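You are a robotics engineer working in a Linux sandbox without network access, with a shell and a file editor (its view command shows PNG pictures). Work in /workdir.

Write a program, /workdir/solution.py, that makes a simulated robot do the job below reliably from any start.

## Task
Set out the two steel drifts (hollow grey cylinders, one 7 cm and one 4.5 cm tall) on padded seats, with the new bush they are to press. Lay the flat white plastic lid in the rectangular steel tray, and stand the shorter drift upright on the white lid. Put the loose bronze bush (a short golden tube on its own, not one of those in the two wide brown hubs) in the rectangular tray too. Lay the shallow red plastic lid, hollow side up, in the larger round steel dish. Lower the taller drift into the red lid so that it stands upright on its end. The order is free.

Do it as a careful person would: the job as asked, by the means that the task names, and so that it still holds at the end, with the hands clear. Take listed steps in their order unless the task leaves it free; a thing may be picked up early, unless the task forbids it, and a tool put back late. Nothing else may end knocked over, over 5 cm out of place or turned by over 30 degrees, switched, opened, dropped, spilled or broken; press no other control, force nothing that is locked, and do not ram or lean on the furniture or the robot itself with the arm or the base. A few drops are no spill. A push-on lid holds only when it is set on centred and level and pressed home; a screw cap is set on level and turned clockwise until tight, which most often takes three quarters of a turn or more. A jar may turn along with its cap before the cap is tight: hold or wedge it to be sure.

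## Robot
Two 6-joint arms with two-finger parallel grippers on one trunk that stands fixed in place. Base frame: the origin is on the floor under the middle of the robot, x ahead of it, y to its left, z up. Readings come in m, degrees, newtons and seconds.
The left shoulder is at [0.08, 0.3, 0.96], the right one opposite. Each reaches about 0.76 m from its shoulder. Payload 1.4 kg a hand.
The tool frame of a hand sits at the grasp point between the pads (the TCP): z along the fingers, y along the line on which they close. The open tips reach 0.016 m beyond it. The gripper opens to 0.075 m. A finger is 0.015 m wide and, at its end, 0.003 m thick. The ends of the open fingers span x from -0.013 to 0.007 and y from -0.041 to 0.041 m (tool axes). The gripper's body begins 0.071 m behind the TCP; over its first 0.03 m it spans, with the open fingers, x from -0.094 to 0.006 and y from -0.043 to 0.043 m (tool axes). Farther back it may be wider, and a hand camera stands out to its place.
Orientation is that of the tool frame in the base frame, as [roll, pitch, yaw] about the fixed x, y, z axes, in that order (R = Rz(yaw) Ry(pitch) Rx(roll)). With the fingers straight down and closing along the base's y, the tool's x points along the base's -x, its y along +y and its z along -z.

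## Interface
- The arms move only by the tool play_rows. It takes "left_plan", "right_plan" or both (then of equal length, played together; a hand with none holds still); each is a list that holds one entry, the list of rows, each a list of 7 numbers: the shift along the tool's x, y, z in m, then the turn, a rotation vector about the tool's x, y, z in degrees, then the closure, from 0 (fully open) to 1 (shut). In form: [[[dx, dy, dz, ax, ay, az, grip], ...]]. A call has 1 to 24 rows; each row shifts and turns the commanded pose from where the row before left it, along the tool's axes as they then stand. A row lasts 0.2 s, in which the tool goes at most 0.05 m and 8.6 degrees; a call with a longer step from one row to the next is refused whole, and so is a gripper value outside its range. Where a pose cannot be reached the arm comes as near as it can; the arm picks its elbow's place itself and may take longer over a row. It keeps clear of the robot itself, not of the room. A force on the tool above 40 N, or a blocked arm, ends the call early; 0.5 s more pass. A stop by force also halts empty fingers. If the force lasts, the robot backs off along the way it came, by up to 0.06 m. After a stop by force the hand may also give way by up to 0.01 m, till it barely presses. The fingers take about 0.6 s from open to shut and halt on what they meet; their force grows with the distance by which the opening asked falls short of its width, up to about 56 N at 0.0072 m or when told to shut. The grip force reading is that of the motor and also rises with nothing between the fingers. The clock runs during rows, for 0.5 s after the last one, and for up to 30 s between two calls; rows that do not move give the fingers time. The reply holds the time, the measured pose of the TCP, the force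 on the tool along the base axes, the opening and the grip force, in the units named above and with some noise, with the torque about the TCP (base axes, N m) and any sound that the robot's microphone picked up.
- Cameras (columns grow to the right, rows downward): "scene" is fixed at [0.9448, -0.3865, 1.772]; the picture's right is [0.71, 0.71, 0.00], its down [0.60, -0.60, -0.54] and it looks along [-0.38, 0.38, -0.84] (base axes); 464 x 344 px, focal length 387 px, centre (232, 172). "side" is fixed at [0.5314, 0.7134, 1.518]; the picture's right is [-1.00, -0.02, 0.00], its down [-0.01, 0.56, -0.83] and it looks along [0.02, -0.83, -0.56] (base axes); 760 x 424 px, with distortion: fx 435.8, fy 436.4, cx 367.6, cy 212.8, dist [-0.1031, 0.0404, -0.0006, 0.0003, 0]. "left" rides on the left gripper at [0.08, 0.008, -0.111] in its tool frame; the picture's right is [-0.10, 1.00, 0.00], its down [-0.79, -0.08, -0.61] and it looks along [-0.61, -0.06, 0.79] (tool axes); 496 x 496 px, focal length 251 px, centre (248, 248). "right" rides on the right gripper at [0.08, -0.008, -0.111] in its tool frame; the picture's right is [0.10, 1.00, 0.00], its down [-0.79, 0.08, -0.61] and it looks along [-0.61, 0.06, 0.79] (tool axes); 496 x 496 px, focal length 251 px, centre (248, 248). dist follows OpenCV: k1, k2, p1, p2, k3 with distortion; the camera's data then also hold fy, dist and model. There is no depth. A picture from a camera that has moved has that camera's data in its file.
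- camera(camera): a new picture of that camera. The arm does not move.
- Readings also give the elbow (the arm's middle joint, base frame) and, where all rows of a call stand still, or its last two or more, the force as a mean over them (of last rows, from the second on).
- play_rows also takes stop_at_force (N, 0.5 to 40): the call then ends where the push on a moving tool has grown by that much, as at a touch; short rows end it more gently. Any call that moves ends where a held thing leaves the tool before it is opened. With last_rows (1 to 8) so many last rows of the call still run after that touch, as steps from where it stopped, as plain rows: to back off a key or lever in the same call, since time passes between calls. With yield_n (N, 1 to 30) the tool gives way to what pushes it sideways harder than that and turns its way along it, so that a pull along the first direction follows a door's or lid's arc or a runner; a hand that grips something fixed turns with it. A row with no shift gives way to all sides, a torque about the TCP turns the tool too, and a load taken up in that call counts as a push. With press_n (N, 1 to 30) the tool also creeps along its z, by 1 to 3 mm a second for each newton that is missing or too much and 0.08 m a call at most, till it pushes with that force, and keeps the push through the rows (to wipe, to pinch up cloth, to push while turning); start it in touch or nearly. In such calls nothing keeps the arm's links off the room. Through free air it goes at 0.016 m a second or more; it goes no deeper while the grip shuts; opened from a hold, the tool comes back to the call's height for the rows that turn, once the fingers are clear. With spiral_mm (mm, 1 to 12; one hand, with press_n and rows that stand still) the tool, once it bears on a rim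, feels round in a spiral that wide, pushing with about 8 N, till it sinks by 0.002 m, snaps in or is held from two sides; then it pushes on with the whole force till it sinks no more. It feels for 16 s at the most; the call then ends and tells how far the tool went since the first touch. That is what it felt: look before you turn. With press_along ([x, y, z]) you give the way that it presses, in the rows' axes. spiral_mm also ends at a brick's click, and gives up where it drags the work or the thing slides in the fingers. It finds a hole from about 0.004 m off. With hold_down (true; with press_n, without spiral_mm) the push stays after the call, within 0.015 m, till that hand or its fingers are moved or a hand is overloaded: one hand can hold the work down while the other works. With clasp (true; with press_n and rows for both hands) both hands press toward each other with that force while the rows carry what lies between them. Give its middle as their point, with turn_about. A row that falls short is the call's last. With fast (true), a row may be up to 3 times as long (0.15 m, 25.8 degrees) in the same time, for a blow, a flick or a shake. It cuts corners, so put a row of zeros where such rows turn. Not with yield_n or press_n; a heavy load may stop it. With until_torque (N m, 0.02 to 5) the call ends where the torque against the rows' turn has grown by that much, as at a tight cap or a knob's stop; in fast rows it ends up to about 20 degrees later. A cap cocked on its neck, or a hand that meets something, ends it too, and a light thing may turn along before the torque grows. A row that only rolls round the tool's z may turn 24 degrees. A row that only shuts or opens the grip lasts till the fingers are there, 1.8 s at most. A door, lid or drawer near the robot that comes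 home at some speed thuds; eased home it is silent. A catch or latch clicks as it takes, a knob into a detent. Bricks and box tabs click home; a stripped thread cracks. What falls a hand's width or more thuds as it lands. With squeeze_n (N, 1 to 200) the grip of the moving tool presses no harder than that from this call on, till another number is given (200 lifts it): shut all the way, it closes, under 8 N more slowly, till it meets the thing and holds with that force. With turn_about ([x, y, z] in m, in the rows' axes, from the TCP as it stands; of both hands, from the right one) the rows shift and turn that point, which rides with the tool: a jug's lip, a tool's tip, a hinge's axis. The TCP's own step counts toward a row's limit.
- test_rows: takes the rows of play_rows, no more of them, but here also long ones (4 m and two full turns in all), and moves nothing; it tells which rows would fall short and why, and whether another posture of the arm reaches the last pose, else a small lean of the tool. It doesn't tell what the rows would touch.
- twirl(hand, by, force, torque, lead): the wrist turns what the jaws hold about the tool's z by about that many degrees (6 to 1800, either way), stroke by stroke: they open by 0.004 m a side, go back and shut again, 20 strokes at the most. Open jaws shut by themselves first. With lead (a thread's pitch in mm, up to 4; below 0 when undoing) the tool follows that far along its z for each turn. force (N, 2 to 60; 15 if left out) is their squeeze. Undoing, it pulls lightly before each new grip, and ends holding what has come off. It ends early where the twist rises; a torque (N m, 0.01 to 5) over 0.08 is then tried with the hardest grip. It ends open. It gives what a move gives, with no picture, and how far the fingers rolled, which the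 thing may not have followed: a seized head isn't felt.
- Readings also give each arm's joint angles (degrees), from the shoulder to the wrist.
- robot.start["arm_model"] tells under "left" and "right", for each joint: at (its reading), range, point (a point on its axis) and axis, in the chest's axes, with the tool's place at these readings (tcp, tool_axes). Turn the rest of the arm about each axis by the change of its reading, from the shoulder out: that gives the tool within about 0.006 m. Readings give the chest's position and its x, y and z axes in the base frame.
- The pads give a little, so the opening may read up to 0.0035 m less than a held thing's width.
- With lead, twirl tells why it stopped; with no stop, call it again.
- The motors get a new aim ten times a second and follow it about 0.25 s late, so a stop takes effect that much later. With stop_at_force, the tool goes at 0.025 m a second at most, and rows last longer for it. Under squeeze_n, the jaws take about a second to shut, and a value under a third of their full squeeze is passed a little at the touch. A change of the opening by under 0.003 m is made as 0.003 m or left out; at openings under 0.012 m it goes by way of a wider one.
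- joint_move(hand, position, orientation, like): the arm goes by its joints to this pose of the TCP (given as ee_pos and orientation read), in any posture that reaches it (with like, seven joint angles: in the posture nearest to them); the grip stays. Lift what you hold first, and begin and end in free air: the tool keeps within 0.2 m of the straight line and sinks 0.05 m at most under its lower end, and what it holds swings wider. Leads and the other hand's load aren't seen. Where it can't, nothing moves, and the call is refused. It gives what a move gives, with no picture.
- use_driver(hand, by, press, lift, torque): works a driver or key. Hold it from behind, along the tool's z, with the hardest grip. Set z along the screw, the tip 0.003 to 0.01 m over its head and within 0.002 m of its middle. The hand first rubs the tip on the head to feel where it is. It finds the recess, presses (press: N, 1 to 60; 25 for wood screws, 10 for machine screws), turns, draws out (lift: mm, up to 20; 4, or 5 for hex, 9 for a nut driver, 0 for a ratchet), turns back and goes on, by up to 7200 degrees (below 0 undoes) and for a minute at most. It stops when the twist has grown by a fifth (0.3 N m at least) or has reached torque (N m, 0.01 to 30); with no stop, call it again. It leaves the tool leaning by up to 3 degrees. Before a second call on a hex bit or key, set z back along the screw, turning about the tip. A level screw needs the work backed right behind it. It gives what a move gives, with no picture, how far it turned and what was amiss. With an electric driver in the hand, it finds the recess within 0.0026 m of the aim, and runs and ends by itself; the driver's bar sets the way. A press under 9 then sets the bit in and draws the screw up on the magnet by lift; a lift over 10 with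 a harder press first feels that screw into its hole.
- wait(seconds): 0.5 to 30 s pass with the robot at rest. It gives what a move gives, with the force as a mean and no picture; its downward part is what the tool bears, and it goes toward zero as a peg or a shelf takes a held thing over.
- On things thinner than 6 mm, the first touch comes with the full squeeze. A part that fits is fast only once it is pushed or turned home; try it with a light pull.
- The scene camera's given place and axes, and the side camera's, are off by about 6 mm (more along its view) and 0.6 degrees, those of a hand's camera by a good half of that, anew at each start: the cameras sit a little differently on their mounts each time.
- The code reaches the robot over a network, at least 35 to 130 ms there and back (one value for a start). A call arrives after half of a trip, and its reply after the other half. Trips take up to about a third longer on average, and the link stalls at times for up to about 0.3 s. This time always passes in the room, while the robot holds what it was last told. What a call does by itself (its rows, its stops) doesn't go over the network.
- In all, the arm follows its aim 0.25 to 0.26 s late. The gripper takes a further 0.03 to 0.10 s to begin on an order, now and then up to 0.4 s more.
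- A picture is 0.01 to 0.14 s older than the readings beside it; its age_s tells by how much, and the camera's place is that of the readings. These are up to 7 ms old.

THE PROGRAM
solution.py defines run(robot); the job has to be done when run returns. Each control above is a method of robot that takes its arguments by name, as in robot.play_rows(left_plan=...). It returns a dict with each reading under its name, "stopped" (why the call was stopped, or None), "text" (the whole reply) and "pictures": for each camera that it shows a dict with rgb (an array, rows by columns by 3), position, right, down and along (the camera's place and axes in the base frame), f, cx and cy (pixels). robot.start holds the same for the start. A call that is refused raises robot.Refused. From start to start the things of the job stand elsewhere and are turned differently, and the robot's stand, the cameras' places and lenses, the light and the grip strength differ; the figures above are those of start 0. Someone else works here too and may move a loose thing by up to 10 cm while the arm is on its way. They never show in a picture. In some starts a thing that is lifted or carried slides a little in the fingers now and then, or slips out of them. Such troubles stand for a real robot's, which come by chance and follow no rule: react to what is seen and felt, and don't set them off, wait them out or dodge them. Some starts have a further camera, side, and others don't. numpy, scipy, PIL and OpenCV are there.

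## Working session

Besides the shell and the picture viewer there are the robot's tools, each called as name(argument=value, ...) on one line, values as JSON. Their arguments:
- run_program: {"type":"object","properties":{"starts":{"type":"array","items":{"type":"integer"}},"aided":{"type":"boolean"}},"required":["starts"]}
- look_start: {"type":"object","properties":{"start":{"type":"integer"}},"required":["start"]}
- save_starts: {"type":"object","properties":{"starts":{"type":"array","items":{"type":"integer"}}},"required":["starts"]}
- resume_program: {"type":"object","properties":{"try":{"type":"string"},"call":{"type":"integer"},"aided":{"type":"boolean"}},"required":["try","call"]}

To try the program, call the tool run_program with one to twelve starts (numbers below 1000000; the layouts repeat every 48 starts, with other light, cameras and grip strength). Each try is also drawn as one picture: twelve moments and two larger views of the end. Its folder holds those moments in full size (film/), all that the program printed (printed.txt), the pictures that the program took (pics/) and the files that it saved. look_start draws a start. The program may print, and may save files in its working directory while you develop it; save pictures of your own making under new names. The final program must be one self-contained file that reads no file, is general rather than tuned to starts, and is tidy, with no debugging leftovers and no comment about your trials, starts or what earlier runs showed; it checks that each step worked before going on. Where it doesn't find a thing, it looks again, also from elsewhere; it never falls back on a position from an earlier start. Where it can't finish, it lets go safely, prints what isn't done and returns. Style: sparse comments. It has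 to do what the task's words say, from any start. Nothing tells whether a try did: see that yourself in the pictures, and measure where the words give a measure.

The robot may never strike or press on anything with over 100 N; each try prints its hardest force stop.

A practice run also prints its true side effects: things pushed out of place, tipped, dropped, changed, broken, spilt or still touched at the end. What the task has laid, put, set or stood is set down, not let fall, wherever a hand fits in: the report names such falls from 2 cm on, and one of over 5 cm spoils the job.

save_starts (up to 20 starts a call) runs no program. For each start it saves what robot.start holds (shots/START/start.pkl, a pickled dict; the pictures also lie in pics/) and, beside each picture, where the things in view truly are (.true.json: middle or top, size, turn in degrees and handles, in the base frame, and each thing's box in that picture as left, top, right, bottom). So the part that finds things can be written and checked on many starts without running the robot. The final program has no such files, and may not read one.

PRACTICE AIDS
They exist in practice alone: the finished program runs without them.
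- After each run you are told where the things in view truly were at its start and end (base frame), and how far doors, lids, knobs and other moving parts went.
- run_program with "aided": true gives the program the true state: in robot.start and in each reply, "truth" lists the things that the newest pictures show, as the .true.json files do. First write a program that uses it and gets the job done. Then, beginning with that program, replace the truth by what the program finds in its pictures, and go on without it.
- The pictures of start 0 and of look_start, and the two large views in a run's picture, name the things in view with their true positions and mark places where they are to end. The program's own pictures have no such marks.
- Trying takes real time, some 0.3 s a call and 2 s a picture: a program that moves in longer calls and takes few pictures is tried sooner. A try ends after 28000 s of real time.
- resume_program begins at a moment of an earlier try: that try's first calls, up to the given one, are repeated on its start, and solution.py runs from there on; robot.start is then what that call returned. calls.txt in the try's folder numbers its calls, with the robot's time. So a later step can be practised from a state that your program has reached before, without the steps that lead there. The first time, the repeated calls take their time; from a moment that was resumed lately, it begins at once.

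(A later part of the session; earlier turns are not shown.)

View /workdir/dev/m.png

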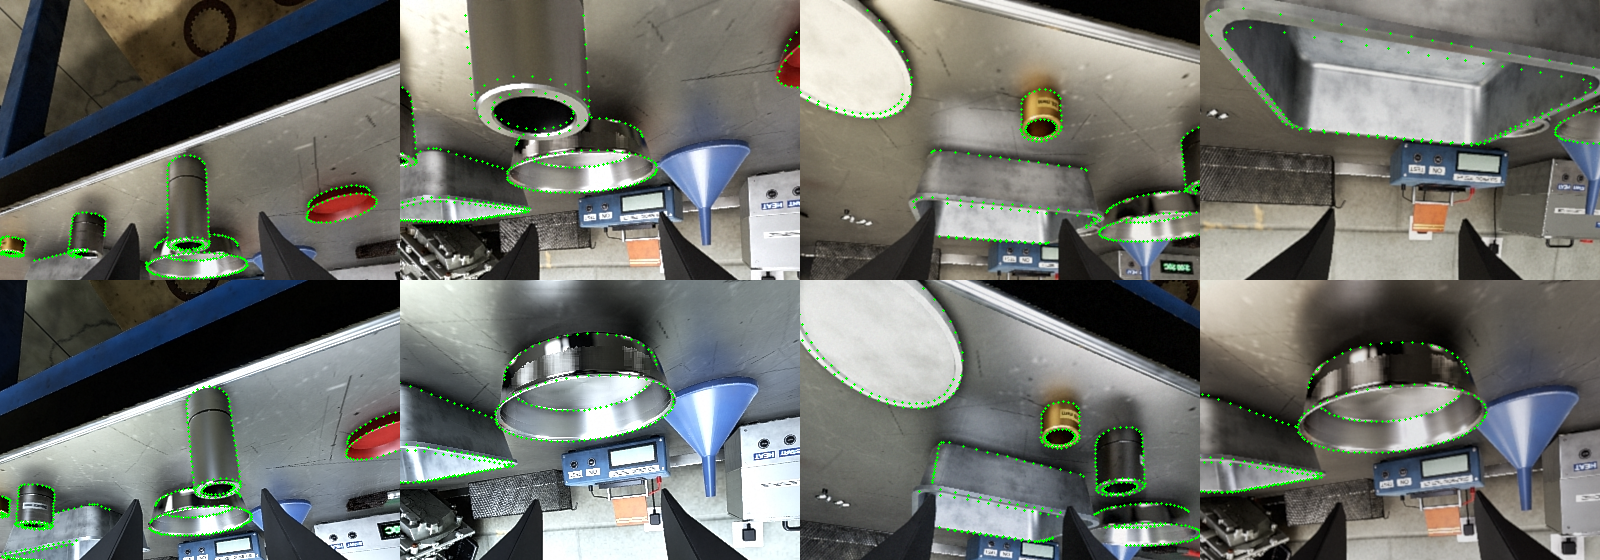

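```bash
cd /workdir; ls -la . src dev runs; wc -l src/*.py dev/*.py
```

```text
.:
total 40
drwxr-xr-x  8 agent agent 4096 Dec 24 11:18 .
drwxr-xr-x 22 root  root  4096 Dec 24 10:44 ..
drwxr-xr-x  2 agent agent 4096 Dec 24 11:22 dev
drwxr-xr-x  2 agent agent 4096 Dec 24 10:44 pics
drwxr-xr-x  8 agent agent 4096 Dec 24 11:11 runs
drwxr-xr-x 62 agent agent 4096 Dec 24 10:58 shots
-rw-r--r--  1 agent agent 4859 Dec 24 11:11 solution.py
drwxr-xr-x  2 agent agent 4096 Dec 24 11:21 src
drwxr-xr-x  3 agent agent 4096 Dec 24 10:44 start0

dev:
total 1528
drwxr-xr-x 2 agent agent    4096 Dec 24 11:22 .
drwxr-xr-x 8 agent agent    4096 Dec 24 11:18 ..
-rw-r--r-- 1 agent agent     885 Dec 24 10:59 crop.py
-rw-r--r-- 1 agent agent    1679 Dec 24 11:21 dims.py
-rw-r--r-- 1 agent agent    1462 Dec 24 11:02 e1.py
-rw-r--r-- 1 agent agent     629 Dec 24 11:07 e2.py
-rw-r--r-- 1 agent agent     894 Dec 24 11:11 e3.py
-rw-r--r-- 1 agent agent     801 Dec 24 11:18 fing.py
-rw-r--r-- 1 agent agent    2437 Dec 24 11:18 fing2.py
-rw-r--r-- 1 agent agent    1797 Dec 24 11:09 geo.py
-rw-r--r-- 1 agent agent    2278 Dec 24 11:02 kin.py
-rw-r--r-- 1 agent agent     852 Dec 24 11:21 load.py
-rw-r--r-- 1 agent agent 1478650 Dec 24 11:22 m.png
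-rwxr-xr-x 1 agent agent     100 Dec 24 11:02 mk.sh
-rw-r--r-- 1 agent agent     580 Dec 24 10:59 mont.py
-rw-r--r-- 1 agent agent     650 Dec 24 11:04 pm.py
-rw-r--r-- 1 agent agent    3923 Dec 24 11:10 posefit.py
-rw-r--r-- 1 agent agent     956 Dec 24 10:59 summ.py
-rw-r--r-- 1 agent agent     257 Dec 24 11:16 t.py
-rw-r--r-- 1 agent agent     582 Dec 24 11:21 tr.py
-rw-r--r-- 1 agent agent    2523 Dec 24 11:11 xlib.py

runs:
total 32
drwxr-xr-x 8 agent agent 4096 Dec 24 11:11 .
drwxr-xr-x 8 agent agent 4096 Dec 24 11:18 ..
drwxr-xr-x 4 agent agent 4096 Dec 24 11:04 004_start0
drwxr-xr-x 4 agent agent 4096 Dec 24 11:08 005_start0
drwxr-xr-x 4 agent agent 4096 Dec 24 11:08 005_start12
drwxr-xr-x 4 agent agent 4096 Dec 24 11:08 005_start16
drwxr-xr-x 4 agent agent 4096 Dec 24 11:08 005_start6
drwxr-xr-x 4 agent agent 4096 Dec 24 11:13 006_start0

src:
total 40
drwxr-xr-x 2 agent agent 4096 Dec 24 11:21 .
drwxr-xr-x 8 agent agent 4096 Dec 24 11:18 ..
-rw-r--r-- 1 agent agent 2366 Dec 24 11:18 a_base.py
-rw-r--r-- 1 agent agent 4226 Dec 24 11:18 b_view.py
-rw-r--r-- 1 agent agent 6739 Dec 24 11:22 c_shapes.py
-rw-r--r-- 1 agent agent 9451 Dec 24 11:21 d_world.py
   67 src/a_base.py
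   81 src/b_view.py
  126 src/c_shapes.py
  197 src/d_world.py
   17 dev/crop.py
   22 dev/dims.py
   27 dev/e1.py
   12 dev/e2.py
   14 dev/e3.py
   11 dev/fing.py
   42 dev/fing2.py
   35 dev/geo.py
   50 dev/kin.py
   14 dev/load.py
   12 dev/mont.py
   10 dev/pm.py
   71 dev/posefit.py
   16 dev/summ.py
    5 dev/t.py
    9 dev/tr.py
   39 dev/xlib.py
  877 total
```

```bash
cd /workdir; cat src/a_base.py src/b_view.py src/c_shapes.py
```

```text
import cv2
import numpy as np
from scipy.spatial.transform import Rotation

BENCH = 0.9
UP = np.array([0.0, 0.0, 1.0])
SIGN = {"left": 1, "right": -1}

# Arm: upper arm, forearm, wrist link, hand length, TCP offset from the roll axis.
L1, L2, L3, L4, OFFSET = 0.264, 0.2522, 0.0738, 0.1668, 0.0435
ELBOW_ZERO = 13.7
MAX_GAP = 0.075


def rot(vector):
    return Rotation.from_rotvec(vector).as_matrix()


def rotvec(matrix):
    return Rotation.from_matrix(matrix).as_rotvec()


def unit(v):
    return v / (np.linalg.norm(v, axis=-1, keepdims=True) + 1e-12)


def heading(azimuth):
    return np.array([np.cos(np.radians(azimuth)), np.sin(np.radians(azimuth)), 0.0])


def attitude(azimuth, tilt, roll=0.0):
    """Tool axes for fingers that lean `tilt` degrees from straight down toward `azimuth`."""
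    return (rot(UP * np.radians(azimuth)) @ rot([0, -np.radians(tilt), 0])
            @ np.diag([-1.0, 1.0, -1.0]) @ rot(UP * np.radians(roll)))


def arm_base(side):
    return np.array([0.06, 0.3 * SIGN[side], 0.96])


def bearing(side, point):
    x, y = np.asarray(point[:2]) - arm_base(side)[:2]
    return np.degrees(np.arctan2(y, x))


def posture(side, p, R):
    """Joint angles (degrees), stretch left in the arm (m), and the joints' points and axes."""
    wrist = p - L4 * R[:, 2] - OFFSET * R[:, 0]
    yaw = bearing(side, wrist)
    out, across = heading(yaw), heading(yaw + 90)
    pitch = np.arctan2(R[:, 2] @ out, -R[2, 2])
    swing = np.arcsin(np.clip(R[:, 2] @ across, -1, 1))
    link = np.sin(pitch) * out - np.cos(pitch) * UP
    shoulder, hinge = arm_base(side) + 0.02 * out, wrist - L3 * link
    r, h = (hinge - shoulder) @ out, (hinge - shoulder)[2]
    bend = np.arccos(np.clip((r * r + h * h - L1 * L1 - L2 * L2) / (2 * L1 * L2), -1, 1))
    lean = np.arctan2(r, h) - np.arctan2(L2 * np.sin(bend), L1 + L2 * np.cos(bend))
    elbow = shoulder + L1 * (np.sin(lean) * out + np.cos(lean) * UP)
    normal = np.cross(link, across)
    roll = np.arctan2(R[:, 1] @ normal, -R[:, 0] @ normal)
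    angles = np.degrees([np.radians(yaw), lean, bend, np.pi - pitch - lean - bend, swing, roll])
    angles[2:4] += [ELBOW_ZERO, -ELBOW_ZERO]
    points = np.array([arm_base(side), shoulder, elbow, hinge, wrist, wrist])
    axes = np.array([UP, across, across, across, normal, R[:, 2]])
    return angles, L1 + L2 - np.hypot(r, h), points, axes


class View:
    """One picture, with its camera model and edge maps."""

    def __init__(self, name, picture):
        self.name, self.rgb = name, picture["rgb"]
        self.size = np.array(self.rgb.shape[1::-1])
        self.focal = np.array([picture["f"], picture.get("fy", picture["f"])])
        self.centre = np.array([picture["cx"], picture["cy"]]) - 0.5
        self.dist = picture.get("dist")
        axes = np.column_stack([picture["right"], picture["down"], picture["along"]])
        self.told = np.array(picture["position"], float), rot(rotvec(axes))
        self.pose = self.told
        self.hidden = np.zeros(self.rgb.shape[:2], np.uint8)
        self.log = np.log(self.rgb.astype(np.float32) + 25)
        self.tensors = {}

    def project(self, points):
        local = (points - self.pose[0]) @ self.pose[1]
        xy = local[..., :2] / np.maximum(local[..., 2:], 1e-3)
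        if self.dist is not None:
            r2 = np.minimum((xy ** 2).sum(-1, keepdims=True), 2.0)
            xy = xy * (1 + r2 * (self.dist[0] + r2 * (self.dist[1] + r2 * self.dist[4])))
        return xy * self.focal + self.centre

    def outline(self, points, tangents):
        """Pixels and image normals of points on space curves."""
        pixels = self.project(points)
        along = unit(self.project(points + 1e-4 * tangents) - pixels)
        return pixels, np.stack([along[..., 1], -along[..., 0]], -1)

    def motion(self, points):
        """Pixel shift per metre that each point moves (n x 2 x 3)."""
        pixels = self.project(points)
        return np.stack([self.project(points + 1e-4 * e) - pixels for e in np.eye(3)], -1) * 1e4

    def read(self, image, pixels):
        flat = np.clip(pixels, -9, 9999).astype(np.float32).reshape(-1, 2)
        grid = np.pad(flat, ((0, -len(flat) % 512 + 512), (0, 0))).reshape(-1, 512, 2)
        values = cv2.remap(image, grid, None, cv2.INTER_LINEAR).reshape(-1, *image.shape[2:])
        return values[:len(flat)].reshape(pixels.shape[:-1] + image.shape[2:])

    def shows(self, pixels):
        inside = ((pixels > 2) & (pixels < self.size - 3)).all(-1)
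        return inside & (self.read(self.hidden, pixels) == 0)

    def tensor(self, blur):
        """Colour gradient as (strength squared, and its cos and sin parts at twice its angle)."""
        if blur not in self.tensors:
            smooth = cv2.GaussianBlur(self.log, (0, 0), blur)
            gx, gy = (cv2.Scharr(smooth, -1, *d) * (blur / 32) for d in ((1, 0), (0, 1)))
            xx, yy, xy = (gx * gx).mean(2), (gy * gy).mean(2), (gx * gy).mean(2)
            self.tensors[blur] = np.dstack([xx + yy, xx - yy, 2 * xy])
        return self.tensors[blur]

    def gradient(self, pixels, normals, blur):
        """Squared gradient in all, and its surplus along the normals over that across them."""
        t = self.read(self.tensor(blur), pixels)
        nx, ny = normals[..., 0], normals[..., 1]
        return t[..., 0], t[..., 1] * (nx * nx - ny * ny) + t[..., 2] * 2 * nx * ny

    def agreement(self, pixels, normals, blur):
        """Near 1 where an edge runs as foreseen, 0 on average elsewhere."""
        total, aligned = self.gradient(pixels, normals, blur)
        cosine = aligned / (total + 1e-9)
        return total / (total + 0.02 ** 2) * (np.exp(3 * (cosine - 1)) - 0.243) / 0.757

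    def snap(self, pixels, normals, blur, span):
        """Distance along each normal to the likeliest edge, and that edge's weight."""
        steps = np.linspace(-span, span, 21)
        line = pixels[:, None] + steps[:, None] * normals[:, None]
        total, aligned = self.gradient(line, normals[:, None], blur)
        strength = np.sqrt(np.maximum(aligned, 0)) * np.maximum(aligned, 0) / (total + 1e-9)
        mid = strength[:, 1:-1]
        peaks = (mid >= strength[:, :-2]) & (mid > strength[:, 2:])
        merit = peaks * np.sqrt(mid) * np.exp(-(steps[1:-1] / span) ** 2)
        rows, best = np.arange(len(pixels)), merit.argmax(1) + 1
        a, b, c = (strength[rows, best + k] for k in (-1, 0, 1))
        fine = np.clip(0.5 * (a - c) / np.minimum(a - 2 * b + c, -1e-9), -0.5, 0.5)
        return steps[best] + fine * span / 10, (merit.max(1) > 0) * b * b / (b * b + 0.02 ** 2)


# Radius, height, and the rings (radius, height, part) that show as edges.
SHAPES = {
    "white lid": (0.0445, 0.005, [(0.0445, 0.005, "far"), (0.0445, 0.0, "near"), (0.040, 0.005, "far")]),
    "red lid": (0.034, 0.012, [(0.034, 0.012, "far"), (0.033, 0.0115, "near"), (0.030, 0.0005, "near")]),
    "short drift": (0.018, 0.045, [(0.018, 0.044, "far"), (0.0175, 0.044, "near"), (0.013, 0.044, "far"),
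                                   (0.013, 0.045, "near"), (0.0175, 0.0, "near"), (0.018, 0.044, "sides")]),
    "tall drift": (0.016, 0.07, [(0.016, 0.069, "far"), (0.0155, 0.069, "near"), (0.0113, 0.069, "far"),
                                 (0.0113, 0.07, "near"), (0.0155, 0.0, "near"), (0.016, 0.069, "sides")]),
    "bush": (0.014, 0.02, [(0.014, 0.0197, "far"), (0.011, 0.019, "far"), (0.011, 0.02, "near"),
                           (0.014, 0.0, "near"), (0.014, 0.02, "sides")]),
    "dish": (0.074, 0.042, [(0.074, 0.042, "far"), (0.074, 0.0405, "near"), (0.063, 0.012, "floor"),
                            (0.063, 0.011, "near")]),
    "tray": (0.075, 0.056, [(0.075, 0.056, "far"), (0.075, 0.053, "near"), (0.070, 0.056, "far"),
                            (0.070, 0.056, "near"), (0.063, 0.0, "near")]),
}
TRAY_EXTRA, TRAY_CORE = 0.02, 0.055

# Straight edges of a finger in the tool frame, y counted from the pad.
FINGER_EDGES = np.array([[[0.0059, 0.0, 0.0093], [0.0087, 0.0, -0.0477]],
                         [[-0.0153, 0.0, 0.0033], [-0.0382, 0.0, -0.0307]],
                         [[0.0058, 0.0042, 0.0103], [0.0058, 0.0078, -0.0097]],
                         [[0.0058, 0.0096, -0.0147], [0.0058, 0.0213, -0.0427]]])


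def ring(name, radius, count):
    """Points and outward normals round a thing's footprint, in its own plane."""
    angles = (np.arange(count) + 0.5) * 2 * np.pi / count
    normals = np.column_stack([np.cos(angles), np.sin(angles), np.zeros(count)])
    if name != "tray":
        return radius * normals, normals
    core = np.array([TRAY_CORE, TRAY_CORE + TRAY_EXTRA, 0.0])
    nearest = np.clip(0.115 * normals / abs(normals).max(1, keepdims=True) * [0.7, 0.87, 0], -core, core)
    normals = unit(0.115 * normals / abs(normals).max(1, keepdims=True) * [0.7, 0.87, 0] - nearest)
    return nearest + (radius - TRAY_CORE) * normals, normals


def beyond_rim(name, local):
    """How far points, given in a thing's own frame, lie outside its rim."""
    if name != "tray":
        return np.hypot(local[..., 0], local[..., 1]) - SHAPES[name][0]
    d = abs(local[..., :2]) - [TRAY_CORE, TRAY_CORE + TRAY_EXTRA]
    return np.linalg.norm(np.maximum(d, 0), axis=-1) + np.minimum(d.max(-1), 0) + TRAY_CORE - SHAPES[name][0]


def screened(name, points, eye):
    """Which points a thing's wall hides from the eye, all in the thing's own frame."""
    top = SHAPES[name][1]
    rise = np.maximum(eye[2] - points[:, 2], 1e-6)
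    end = np.clip((top - points[:, 2]) / rise, 0, 1)
    rays = points + np.linspace(0, 1, 24)[:, None, None] * end[:, None] * (eye - points)
    outside = beyond_rim(name, rays)
    return (outside.min(0) < -0.001) & (outside.max(0) > -0.001)


def contour(name, eye):
    """Points, tangents and ring numbers of the edges seen from the eye, in the thing's own frame."""
    points, tangents, labels = [], [], []
    for label, (radius, height, part) in enumerate(SHAPES[name][2]):
        if part == "sides":
            angles = np.arctan2(eye[1], eye[0]) + np.array([-1, 1]) * np.arccos(min(1, radius / np.hypot(*eye[:2])))
            levels = np.arange(0.003, height, 0.004)
            p = np.array([[radius * np.cos(a), radius * np.sin(a), z] for a in angles for z in levels])
            t = np.tile(UP, (len(p), 1))
        else:
            p, normals = ring(name, radius, 8 * int(2 + radius * 100))
            p, t = p + height * UP, np.cross(UP, normals)
            facing = (unit(eye - p) * normals).sum(1)
            keep = {"near": facing > 0, "far": facing <= 0, "floor": ~screened(name, p, eye)}[part]
            p, t = p[keep], t[keep]
        points.append(p)
        tangents.append(t)
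        labels += [label] * len(p)
    return np.vstack(points), np.vstack(tangents), np.array(labels)


def finger_contour(gap):
    share = np.linspace(0, 1, 14)[:, None, None]
    points = (FINGER_EDGES[:, 0] * (1 - share) + FINGER_EDGES[:, 1] * share).reshape(-1, 3) + [0, gap / 2, 0]
    tangents = np.tile(unit(FINGER_EDGES[:, 1] - FINGER_EDGES[:, 0]), (14, 1))
    return np.vstack([points, points * [1, -1, 1]]), np.vstack([tangents, tangents * [1, -1, 1]])


def gripper_parts(gap):
    """Corner points of the two fingers and of the body, in the tool frame."""
    finger = np.array([[0.007, 0, 0.016], [0.007, 0.004, 0.016], [-0.013, 0, 0.016], [-0.013, 0.004, 0.016],
                       [0.007, 0.028, -0.05], [0.008, 0.028, -0.07], [0.008, 0, -0.07], [-0.06, 0, -0.06]])
    finger = finger + [0, gap / 2, 0]
    body = np.array([[x, y, z] for x in (0.008, -0.094) for y in (-0.06, 0.06) for z in (-0.062, -0.12)])
    return finger, finger * [1, -1, 1], body


def settle(measure, x, information, passes):
    """Fit parameters to edges. `measure(x, blur, span)` gives offsets, weights and their Jacobian."""
    mean = np.zeros_like(x)
    for blur, span in passes:
        offsets, weights, J = measure(x, blur, span)
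        step = np.zeros_like(x)
        for _ in range(5):
            w = weights / (1 + ((offsets - J @ step) / (span / 3)) ** 2)
            total = J.T @ (J * w[:, None]) + information
            step = np.linalg.solve(total, J.T @ (w * offsets) - information @ (x - mean))
        x = x + step
    return x, total


def calibrate_mount(view, mount, gap):
    """The hand camera's true place and axes in the tool frame, from the fingers in its picture."""
    points, tangents = finger_contour(gap)
    view.pose = mount
    pixels, normals = view.outline(points, tangents)
    shifts = np.mgrid[-9:10, -8:9, -9:10].reshape(3, -1).T * 0.001
    trial = pixels - np.einsum("nij,kj->kni", view.motion(points), shifts)
    merit = view.agreement(trial, normals, 1.5).sum(1) - 0.5 * (shifts ** 2).sum(1) / 0.003 ** 2

    def measure(x, blur, span):
        view.pose = mount[0] + x[:3], rot(x[3:]) @ mount[1]
        pixels, normals = view.outline(points, tangents)
        g = np.einsum("ni,nij->nj", normals, view.motion(points))
        offsets, weights = view.snap(pixels, normals, blur, span)
        return offsets, 2 * weights, -np.hstack([g, np.cross(points - view.pose[0], g)])

    prior = np.diag(np.repeat([0.003, 0.005], 3) ** -2.0)
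    x, _ = settle(measure, np.r_[shifts[merit.argmax()], 0, 0, 0], prior, [(1.5, 4), (1, 3), (1, 2), (0.8, 1.5)])
    return mount[0] + x[:3], rot(x[3:]) @ mount[1]
```

```bash
cd /workdir; cat src/d_world.py dev/load.py dev/tr.py dev/xlib.py dev/mk.sh
```

```text
COARSE = [(2.0, 8), (1.5, 5), (1.0, 3), (1.0, 2)]


class World:
    """Gaussian estimate of where the things are and of how far each camera is off."""

    def __init__(self, start):
        self.slot, spread = {}, []
        fixed = [name for name in start["pictures"] if name not in SIGN]
        blocks = [(name, [0.1, 0.1, 0.1]) for name in SHAPES]
        blocks += [(name, [0.006] * 3 + [0.009] * 3) for name in fixed]
        blocks += [(side, [0.008, 0.005, 0.006, *np.radians([0.7, 0.7, 1.5, 3.5, 2.5, 2.5])]) for side in SIGN]
        for name, sigma in blocks:
            self.slot[name] = slice(len(spread), len(spread) + len(sigma))
            spread += sigma
        self.fixed = fixed
        self.x, self.cov = np.zeros(len(spread)), np.diag(np.square(spread))
        self.level = {}
        self.told_mount, self.mount, self.last_seen = {}, {}, {}
        for side in SIGN:
            view = View(side, start["pictures"][side])
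            p, R = reading(start, side)
            self.told_mount[side] = R.T @ (view.told[0] - p), R.T @ view.told[1]
            self.mount[side] = calibrate_mount(view, self.told_mount[side], start[side + "_finger_gap"])

    def frame(self, name, x=None):
        state = (self.x if x is None else x)[self.slot[name]]
        return np.r_[state[:2], self.level[name]], rot(UP * state[2])

    def place(self, name):
        return self.frame(name)[0]

    def assume(self, name, place, sigma, yaw=0.0):
        """Start the estimate of a thing afresh."""
        s = self.slot[name]
        self.x[s], self.level[name] = [place[0], place[1], yaw], place[2]
        self.cov[s, :] = self.cov[:, s] = 0
        self.cov[s, s] = np.diag([sigma ** 2, sigma ** 2, (sigma / 0.1) ** 2])

    def twist_map(self, side, p, R):
        """Shift and turn of the tool per unit of each of the arm's errors."""
        _, _, points, axes = posture(side, p, R)
        shifts = np.vstack([np.cross(axes[1], UP), axes[1], UP, np.cross(axes, p - points)])
        return np.hstack([shifts, np.vstack([np.zeros((3, 3)), axes])]).T

    def true_tool(self, side, p, R, x=None):
        twist = self.twist_map(side, p, R) @ (self.x if x is None else x)[self.slot[side]]
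        return p + twist[:3], rot(twist[3:]) @ R

    def read_tool(self, side, p, R):
        """The reading at which the tool truly has this pose."""
        q, Q = p, R
        for _ in range(4):
            twist = self.twist_map(side, q, Q) @ self.x[self.slot[side]]
            q, Q = p - twist[:3], rot(-twist[3:]) @ R
        return q, Q

    def told_tool(self, view):
        offset, axes = self.told_mount[view.name]
        R = view.told[1] @ axes.T
        return view.told[0] - R @ offset, R

    def aim(self, view, x):
        """Give the view its pose under the state x; return its pivot and twist map."""
        if view.name not in SIGN:
            error = x[self.slot[view.name]]
            view.pose = view.told[0] + error[:3], rot(error[3:]) @ view.told[1]
            return view.pose[0], np.eye(6)
        told = self.told_tool(view)
        p, R = self.true_tool(view.name, *told, x)
        offset, axes = self.mount[view.name]
        view.pose = p + R @ offset, R @ axes
        return p, self.twist_map(view.name, *told)

    def edges(self, view, name, x):
        """Visible edge points of a thing: points, tangents, pixels, normals, ring numbers."""
        origin, axes = self.frame(name, x)
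        eye = view.pose[0]
        points, tangents, labels = contour(name, (eye - origin) @ axes)
        points, tangents = origin + points @ axes.T, tangents @ axes.T
        pixels, normals = view.outline(points, tangents)
        keep = view.shows(pixels) & ((points - eye) @ view.pose[1][:, 2] > 0.02)
        for other in self.level:
            if other != name:
                o, A = self.frame(other, x)
                keep &= ~screened(other, (points - o) @ A, (eye - o) @ A)
        return points[keep], tangents[keep], pixels[keep], normals[keep], labels[keep]

    def fit(self, view, names, start, passes):
        def measure(step, blur, span):
            x = self.x + step
            pivot, twist = self.aim(view, x)
            offsets, weights, rows = [np.zeros(0)], [np.zeros(0)], [np.zeros((0, len(x)))]
            for name in names:
                points, _, pixels, normals, _ = self.edges(view, name, x)
                if len(points) < 8:
                    continue
                g = np.einsum("ni,nij->nj", normals, view.motion(points))
                J = np.zeros((len(points), len(x)))
                J[:, self.slot[name]] = np.column_stack([g[:, :2], np.cross(points - self.frame(name, x)[0], g)[:, 2]])
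                J[:, self.slot[view.name]] = -np.hstack([g, np.cross(points - pivot, g)]) @ twist
                d, w = view.snap(pixels, normals, blur, span)
                variance = 0.4 ** 2 + (g ** 2).sum(1) * 0.0005 ** 2
                offsets.append(d)
                weights.append(w / variance * min(1, 20 / len(points)))
                rows.append(J)
            return np.concatenate(offsets), np.concatenate(weights), np.vstack(rows)

        step, information = settle(measure, start, np.linalg.inv(self.cov), passes)
        return self.x + step, information

    def support(self, view, name, x):
        """Mean agreement of a thing's edges with the picture, and how many of them are in view."""
        self.aim(view, x)
        _, _, pixels, normals, _ = self.edges(view, name, x)
        return (view.agreement(pixels, normals, 1.0).mean() if len(pixels) else 0.0), len(pixels)

    def starts(self, view, names):
        """Likely camera errors, by sampling the present uncertainty against the picture's edges."""
        pivot, twist = self.aim(view, self.x)
        s, rng = self.slot[view.name], np.random.default_rng(0)
        pixels, normals, shifts = [], [], []
        for name in names:
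            points, _, u, n, _ = self.edges(view, name, self.x)
            A = view.motion(points)
            shift = np.zeros((len(points), 2, len(self.x)))
            shift[..., s] = -np.concatenate([A, np.cross((points - pivot)[:, None], A)], -1) @ twist
            shift[..., self.slot[name].start:self.slot[name].start + 2] = A[..., :2]
            pixels.append(u[::2])
            normals.append(n[::2])
            shifts.append(shift[::2])
        pixels, normals, shifts = (np.concatenate(a) for a in (pixels, normals, shifts))
        root = np.linalg.cholesky(self.cov)
        shifts = shifts.reshape(-1, len(self.x)) @ root
        _, size, basis = np.linalg.svd(shifts, full_matrices=False)
        size = size[:8] / np.sqrt(len(pixels))
        basis = basis[:8]
        shifts = (shifts @ basis.T).astype(np.float32)
        z = rng.normal(size=(int(np.clip(12 * size[0] * size[1], 300, 9000)), len(basis))) * np.clip(size / 4, 0, 1.3)
        for blur, jitter in ((3.0, 3.0), (2.0, 1.5), (1.5, 0.0)):
            trial = pixels + (z.astype(np.float32) @ shifts.T).reshape(len(z), -1, 2)
            merit = 0.7 * view.agreement(trial, normals, blur).sum(1) - 0.5 * (z ** 2).sum(1)
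            z = z[np.argsort(-merit)[:40]]
            if jitter:
                z = np.vstack([z] + [z + rng.normal(size=z.shape) * np.minimum(jitter / size, 0.7) for _ in range(30)])
        picks = []
        for candidate in z:
            if all(np.linalg.norm((candidate - p) * size) > 4 for p in picks):
                picks.append(candidate)
        return [root @ basis.T @ p for p in picks[:3]]

    def drift(self, view):
        """An arm's error changes a little with every move."""
        p, R = self.told_tool(view)
        last_p, last_R = self.last_seen.get(view.name, (p, R))
        self.last_seen[view.name] = p, R
        way = np.linalg.norm(p - last_p) + 0.15 * np.linalg.norm(rotvec(R @ last_R.T))
        sigma = np.r_[[0.0007 + 0.008 * way] * 3, 0, 0, 0, [0.002 + 0.02 * way] * 3]
        s = self.slot[view.name]
        self.cov[s, s] += np.diag(sigma ** 2)

    def update(self, view, names=None):
        """Fold a picture into the estimate; return each thing's support in it."""
        if view.name in SIGN:
            self.drift(view)
        names = [n for n in (names or self.level) if self.support(view, n, self.x)[1] >= 8]
        if not names:
            return {}
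        prior, best = np.linalg.inv(self.cov), None
        for start in self.starts(view, names):
            x, information = self.fit(view, names, start, COARSE[1:])
            found = {n: self.support(view, n, x) for n in names}
            merit = 0.35 * sum(a * n for a, n in found.values()) - 0.5 * (x - self.x) @ prior @ (x - self.x)
            if best is None or merit > best[0]:
                best = merit, x, information, found
        _, self.x, information, found = best
        self.cov = np.linalg.inv(information)
        self.aim(view, self.x)
        return found

    def mask_hand(self, view, gap):
        view.pose = self.mount[view.name]
        for part in gripper_parts(gap):
            hide(view, part)


def hide(view, points, margin=3):
    hull = cv2.convexHull(np.clip(view.project(points), -3000, 3000).astype(np.int32))
    cv2.fillConvexPoly(view.hidden, hull, 255)
    cv2.polylines(view.hidden, [hull], True, 255, 2 * margin)


def reading(reply, side):
    R = Rotation.from_euler("xyz", reply[side + "_orientation"], degrees=True).as_matrix()
    return np.array(reply[side + "_ee_pos"], float), R


import glob,pickle,json,time,sys,os
for f in sorted(glob.glob('/workdir/src/*.py')): exec(compile(open(f).read(),f,'exec'))
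exec(open('/workdir/dev/tr.py').read())
def overlay(w,view,k=1,names=None):
    im=cv2.resize(view.rgb[:,:,::-1],None,fx=k,fy=k,interpolation=cv2.INTER_CUBIC)
    for n in names or w.level:
        for u in w.edges(view,n,w.x)[2]: cv2.circle(im,tuple(np.int32((u+.5)*k)),1,(0,255,0),-1)
    return im
def save(ims,cols,f='/workdir/dev/m.png'):
    ims=list(ims); h=max(i.shape[0] for i in ims); w=max(i.shape[1] for i in ims)
    ims=[cv2.copyMakeBorder(i,0,h-i.shape[0],0,w-i.shape[1],0) for i in ims]
    while len(ims)%cols: ims.append(np.zeros_like(ims[0]))
    cv2.imwrite(f,np.vstack([np.hstack(ims[i:i+cols]) for i in range(0,len(ims),cols)]))
def start(s): return pickle.load(open(f'/workdir/shots/{s}/start.pkl','rb'))
np.set_printoptions(precision=4, suppress=True, linewidth=200)
def truths(T):
    out={}
    for t in T:
        if 'centre' not in t or 'size' not in t: continue
        n={'tub lid':'white lid','red lid':'red lid','spare bronze bush':'bush','steel parts dish':'dish','steel parts tray':'tray'}.get(t['name'])
        if t['name']=='bush drift': n='tall drift' if max(t['size'])>0.06 else 'short drift'
        if n: out[n]=(np.r_[t['centre'][:2],t['foot_top_z'][0]],np.radians((t.get('yaw',0)+180)%180-90) if n=='tray' else 0.0,t.get('tilt'),np.array(t['centre']))
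    return out
import pickle, json, cv2
np.set_printoptions(precision=4, suppress=True, linewidth=200)
LOG=[]; LAST={}
def say(*a): print(*a,file=open('out.txt','a'))
class Hand:
    def __init__(s, robot, side):
        s.r=robot; s.side=side; s.last=robot.start
        s.p,s.R=s.pose(); s.g=0.0
    def pose(s):
        return np.array(s.last[s.side+'_ee_pos']), rpy(s.last[s.side+'_orientation'])
    def rows(s,p,R,g,v,w):
        n=int(max(1,np.ceil(np.linalg.norm(p-s.p)/v),np.ceil(np.degrees(Rot.from_matrix(s.R.T@R).magnitude())/w)))
        d=Rot.from_matrix(s.R.T@R).as_rotvec()/n; out=[]; Rc=s.R
        for i in range(n):
            out.append([*(Rc.T@(p-s.p)/n),*np.degrees(d),g]); Rc=Rc@rv(d)
        return [[float(x) for x in r] for r in out]
    def go(s,p=None,R=None,g=None,v=0.03,w=7,still=0,tag='',**kw):
        p=s.p if p is None else np.array(p,float); R=s.R if R is None else R; g=s.g if g is None else g
        rows=s.rows(p,R,g,v,w)+[[0,0,0,0,0,0,g]]*still
        for i in range(0,len(rows),24):
            s.last=s.r.play_rows(**{s.side+'_plan':[rows[i:i+24]]},**kw)
            LAST.update({k:v for k,v in s.last.items() if k not in ('pictures','text','truth')})
            if s.last['stopped']: break
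        s.p,s.R,s.g=p,R,g
        s.show(tag)
        return s.last
    def show(s,tag=''):
        pm,Rm=s.pose(); L=s.last
        say(f"{tag} t={L['time']} {s.side[0]} cmd",s.p,'err mm',np.round((pm-s.p)*1e3,1),'deg',np.round(np.degrees(Rot.from_matrix(Rm@s.R.T).as_rotvec()),1),'F',L[s.side+'_force'],'gap',L[s.side+'_finger_gap'],L[s.side+'_finger_force'],'e%.0f'%(L[s.side+'_joint angles'][3]-BEND),(L['stopped'] or '')[:110], [x for x in L['text'].split('\n')[18:] if 'chest' not in x and 'joints allow' not in x and not x.startswith(('left_','right_','stopped'))] or '')
def snap(robot,cam,tag=''):
    r=robot.camera(camera=cam); r['rd']=dict(LAST); LOG.append((tag,cam,r)); pickle.dump(LOG,open('log.pkl','wb')); return r
def thing(r,name,h=None):
    for t in r['truth'] if isinstance(r['truth'],list) else r['truth']['things']:
        if t['name']==name and 'centre' in t and (h is None or abs(t['size'][2]-h)<0.005): return t
def azim(side,p): return np.degrees(np.arctan2(p[1]-(0.3 if side=='left' else -0.3),p[0]-0.06))
def at(side,az,r,z): return np.array([0.06+r*np.cos(np.radians(az)),(0.3 if side=='left' else -0.3)+r*np.sin(np.radians(az)),z])
def r_for(side,az,z,R,elbow):
    for r in np.arange(0.8,0.2,-0.001):
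        if ik(side,at(side,az,r,z),R)[0][3]-BEND>=elbow: return r
#!/bin/bash
cd /workdir
(sed '/^if __name__/,$d' dev/kin.py; cat dev/xlib.py; cat $1) > solution.py
```

View /workdir/start0/pics/000_scene.png

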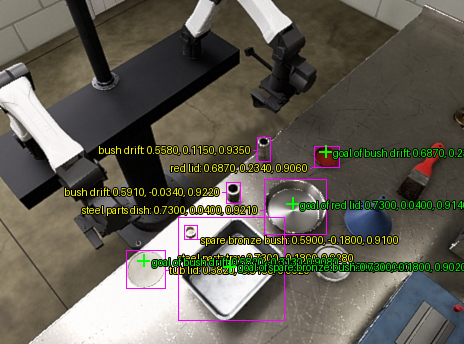

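View /workdir/start0/pics/000_side.png

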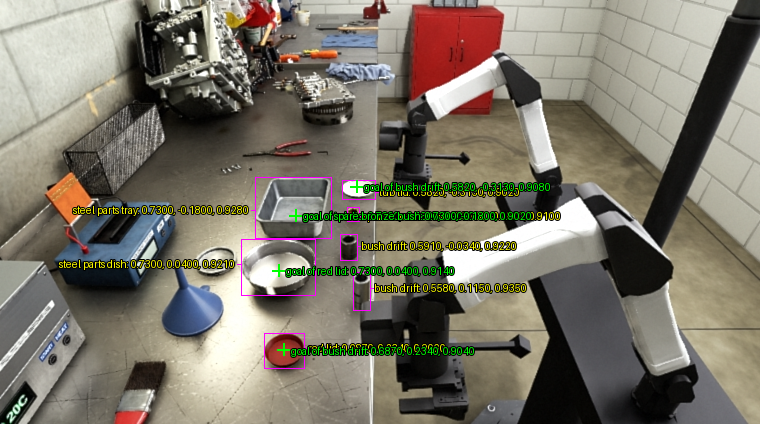

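```bash
cd /workdir; cat dev/kin.py dev/e3.py dev/pm.py dev/summ.py; python3 -c "
import json
T=json.load(open('shots/0/pics/000_scene.true.json'))
T=T if isinstance(T,list) else T['things']
for t in T:
    if t['name'] in ('tub lid','red lid','bush drift','spare bronze bush','steel parts dish','steel parts tray'): print(t)
"; nproc; free -g
```

```text
import numpy as np
from scipy.spatial.transform import Rotation as Rot

def rpy(o): return Rot.from_euler('xyz', o, degrees=True).as_matrix()
def rv(v): return Rot.from_rotvec(v).as_matrix()
def tool(az, tilt, roll=0.0):
    return rv([0,0,np.radians(az)]) @ rv([0,-np.radians(tilt),0]) @ np.diag([-1.,1,-1]) @ rv([0,0,np.radians(roll)])

def fk(m, q, chest=np.array([0,0,0.96])):
    p=np.array(m['tcp']); R=np.array(m['tool_axes']).T
    for i in range(6,-1,-1):
        a=np.array(m['axis'][i])
        if not a.any(): continue
        Q=rv(a/np.linalg.norm(a)*np.radians(q[i]-m['at'][i])); c=np.array(m['point'][i])
        p=c+Q@(p-c); R=Q@R
    return p+chest,R

L1,L2,L3,L4,OFF,BEND=0.264,0.2522,0.0738,0.1668,0.0435,13.77
def ik(side,p,R):
    s=1 if side=='left' else -1
    P=p-L4*R[:,2]-OFF*R[:,0]-np.array([0.06,0.3*s,0.96])
    az=np.arctan2(P[1],P[0]); Rl=rv([0,0,-az])@R; z=Rl[:,2]
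    ph=np.arctan2(z[0],-z[2]); side_a=np.arcsin(z[1])
    r=np.hypot(P[0],P[1])-0.02-L3*np.sin(ph); h=P[2]+L3*np.cos(ph)
    d=np.hypot(r,h)
    R0=rv([0,-ph,0])@rv([side_a,0,0])@np.diag([-1.,1,-1])
    M=R0.T@Rl; roll=np.degrees(np.arctan2(M[1,0],M[0,0]))
    c=np.clip((d*d-L1*L1-L2*L2)/(2*L1*L2),-1,1); e=np.arccos(c)
    q2=np.degrees(np.arctan2(r,h)-np.arctan2(L2*np.sin(e),L1+L2*np.cos(e)))
    q3=np.degrees(e)+BEND; q4=180-np.degrees(ph)-q2-q3
    return np.array([-s*np.degrees(az),q2,0,q3,q4,90+s*np.degrees(side_a),-s*roll]), L1+L2-d
if __name__=='__main__':
    import pickle
    d=pickle.load(open('shots/0/start.pkl','rb'))
    rng=np.random.default_rng(0)
    for side in('left','right'):
        m=d['arm_model'][side]
        for k in range(3):
            q=np.array(m['at'])+rng.uniform(-30,30,7); q[2]=0
            p,R=fk(m,q); print(np.round(q,1),np.round(ik(side,p,R)[0]-q,2))
    for tilt in (0,10,20,30,40,45,50,55,60,65,70,80,90):
        row=[]
        for roll in (0,45,90,115):
          for z in (0.91,0.94,0.97):
            best=0
            for r in np.arange(0.3,0.8,0.002):
                q,mg=ik('left',np.array([0.06+r,0.3,z]),tool(0,tilt,roll))
                if mg>0.003 and abs(q[4])<87: best=r
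            row.append(best)
        print(tilt,np.round(row,3), 'cam dz %.3f'%(0.111*np.cos(np.radians(tilt))-0.08*np.sin(np.radians(tilt))))
def run(robot):
    for side,name in(('left','steel parts dish'),('right','steel parts tray')):
        h=Hand(robot,side); p0,R0=h.p.copy(),h.R.copy()
        t=thing(robot.start,name); az=azim(side,t['centre'])
        h.go(h.p+[-0.03,0,0.09],tool(0,10),tag='up')
        h.go(h.p+[0,0,0.09],tool(0,40),tag='up')
        z=1.045; R=tool(az,60)
        for e in (80,50,35,28,22,16,10,3):
            h.go(at(side,az,r_for(side,az,z,R,e),z),R,tag=f'e{e}',still=3); snap(robot,side)
        h.go(at(side,az,r_for(side,az,z,R,3)+0.006,z),R,tag='beyond',still=3); snap(robot,side)
        h.go(at(side,az,r_for(side,az,z,R,20),z),R,tag='back',still=3); snap(robot,side)
        h.go(at(side,az-3,r_for(side,az,z,R,20),z),tool(az-3,60),tag='side',still=3); snap(robot,side)
        h.go(at(side,az,r_for(side,az,z,R,80),z),R,tag='back'); snap(robot,side)
        h.go(p0+[-0.03,0,0.18],tool(0,40))
import sys,cv2,glob,numpy as np
run=sys.argv[1]; names=sys.argv[2].split(','); cols=int(sys.argv[3]); H=int(sys.argv[4]) if len(sys.argv)>4 else 496
ims=[]
for n in names:
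  for f in sorted(glob.glob(f'runs/{run}*/pics/{n}*.png')):
    im=cv2.imread(f); im=cv2.resize(im,(int(im.shape[1]*H/im.shape[0]),H),interpolation=cv2.INTER_AREA if H<im.shape[0] else cv2.INTER_CUBIC)
    cv2.putText(im,f.split('/')[-1][:-4],(5,20),0,0.6,(0,255,255),2); ims.append(im)
rows=[np.hstack(ims[i:i+cols]) for i in range(0,len(ims),cols)]
w=max(r.shape[1] for r in rows)
cv2.imwrite('dev/m.png',np.vstack([cv2.copyMakeBorder(r,0,0,0,w-r.shape[1],0) for r in rows]))
import pickle, json, glob, numpy as np
ab={'bush drift45':'S','bush drift70':'T','red lid':'R','spare bronze bush':'B','steel parts dish':'D','steel parts tray':'Y','tub lid':'W'}
sizes={}
for s in range(60):
    d=pickle.load(open(f'shots/{s}/start.pkl','rb'))
    th={}
    for f in glob.glob(f'shots/{s}/pics/*.true.json'):
        for t in json.load(open(f))['things']:
            if 'centre' in t:
                n=t['name']
                if n=='bush drift': n+='%d'%round(t['size'][2]*1000)
                th[ab.get(n,n)]=t
                sizes.setdefault(n,set()).add((tuple(t.get('size',())),tuple(t.get('foot_top_z',())),t.get('tilt')))
    sc=d['pictures']['scene']
    print(s, 'side' in d['pictures'], np.round(sc['position'],2), sc['f'], 'dist' in sc, ' '.join(f"{n}:{t['centre'][0]:.3f},{t['centre'][1]:.3f}"+(f"/{t.get('yaw')}" if n in 'DY' else '') for n,t in sorted(th.items()) if n!='hex key'))
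for k,v in sizes.items(): print(k,v)
{'name': 'tub lid', 'centre': [0.582, -0.313, 0.902], 'size': [0.089, 0.089, 0.005], 'yaw': -95.0, 'tilt': 0, 'foot_top_z': [0.9, 0.905], 'box': [126, 250, 165, 288]}
{'name': 'steel parts tray', 'top': [0.73, -0.18, 0.902], 'size': [0.16, 0.12], 'yaw': -90.0}
{'name': 'bush drift', 'centre': [0.591, -0.034, 0.922], 'size': [0.036, 0.036, 0.045], 'yaw': 74.0, 'tilt': 0, 'foot_top_z': [0.9, 0.945], 'box': [226, 182, 240, 203]}
{'name': 'spare bronze bush', 'centre': [0.59, -0.18, 0.91], 'size': [0.028, 0.028, 0.02], 'yaw': -90.0, 'tilt': 0, 'foot_top_z': [0.9, 0.92], 'box': [184, 225, 197, 239]}
{'name': 'red lid', 'centre': [0.687, 0.234, 0.906], 'size': [0.068, 0.068, 0.012], 'yaw': 77.0, 'tilt': 0, 'foot_top_z': [0.9, 0.912], 'box': [314, 146, 339, 167]}
{'name': 'bush drift', 'centre': [0.558, 0.115, 0.935], 'size': [0.032, 0.032, 0.07], 'yaw': 132.0, 'tilt': 0, 'foot_top_z': [0.9, 0.97], 'box': [257, 137, 270, 161]}
{'name': 'red lid', 'top': [0.687, 0.234, 0.904], 'size': [0.044, 0.044], 'yaw': 77.0}
{'name': 'steel parts tray', 'centre': [0.73, -0.18, 0.928], 'size': [0.19, 0.15, 0.056], 'yaw': -90.0, 'tilt': 0, 'foot_top_z': [0.9, 0.956], 'box': [178, 217, 284, 320]}
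{'name': 'steel parts dish', 'centre': [0.73, 0.04, 0.921], 'size': [0.15, 0.146, 0.042], 'yaw': -90.0, 'tilt': 0, 'foot_top_z': [0.9, 0.942], 'box': [264, 179, 326, 234]}
2
               total        used        free      shared  buff/cache   available
Mem:               3           0           3           0           0           3
Swap:              0           0           0
```

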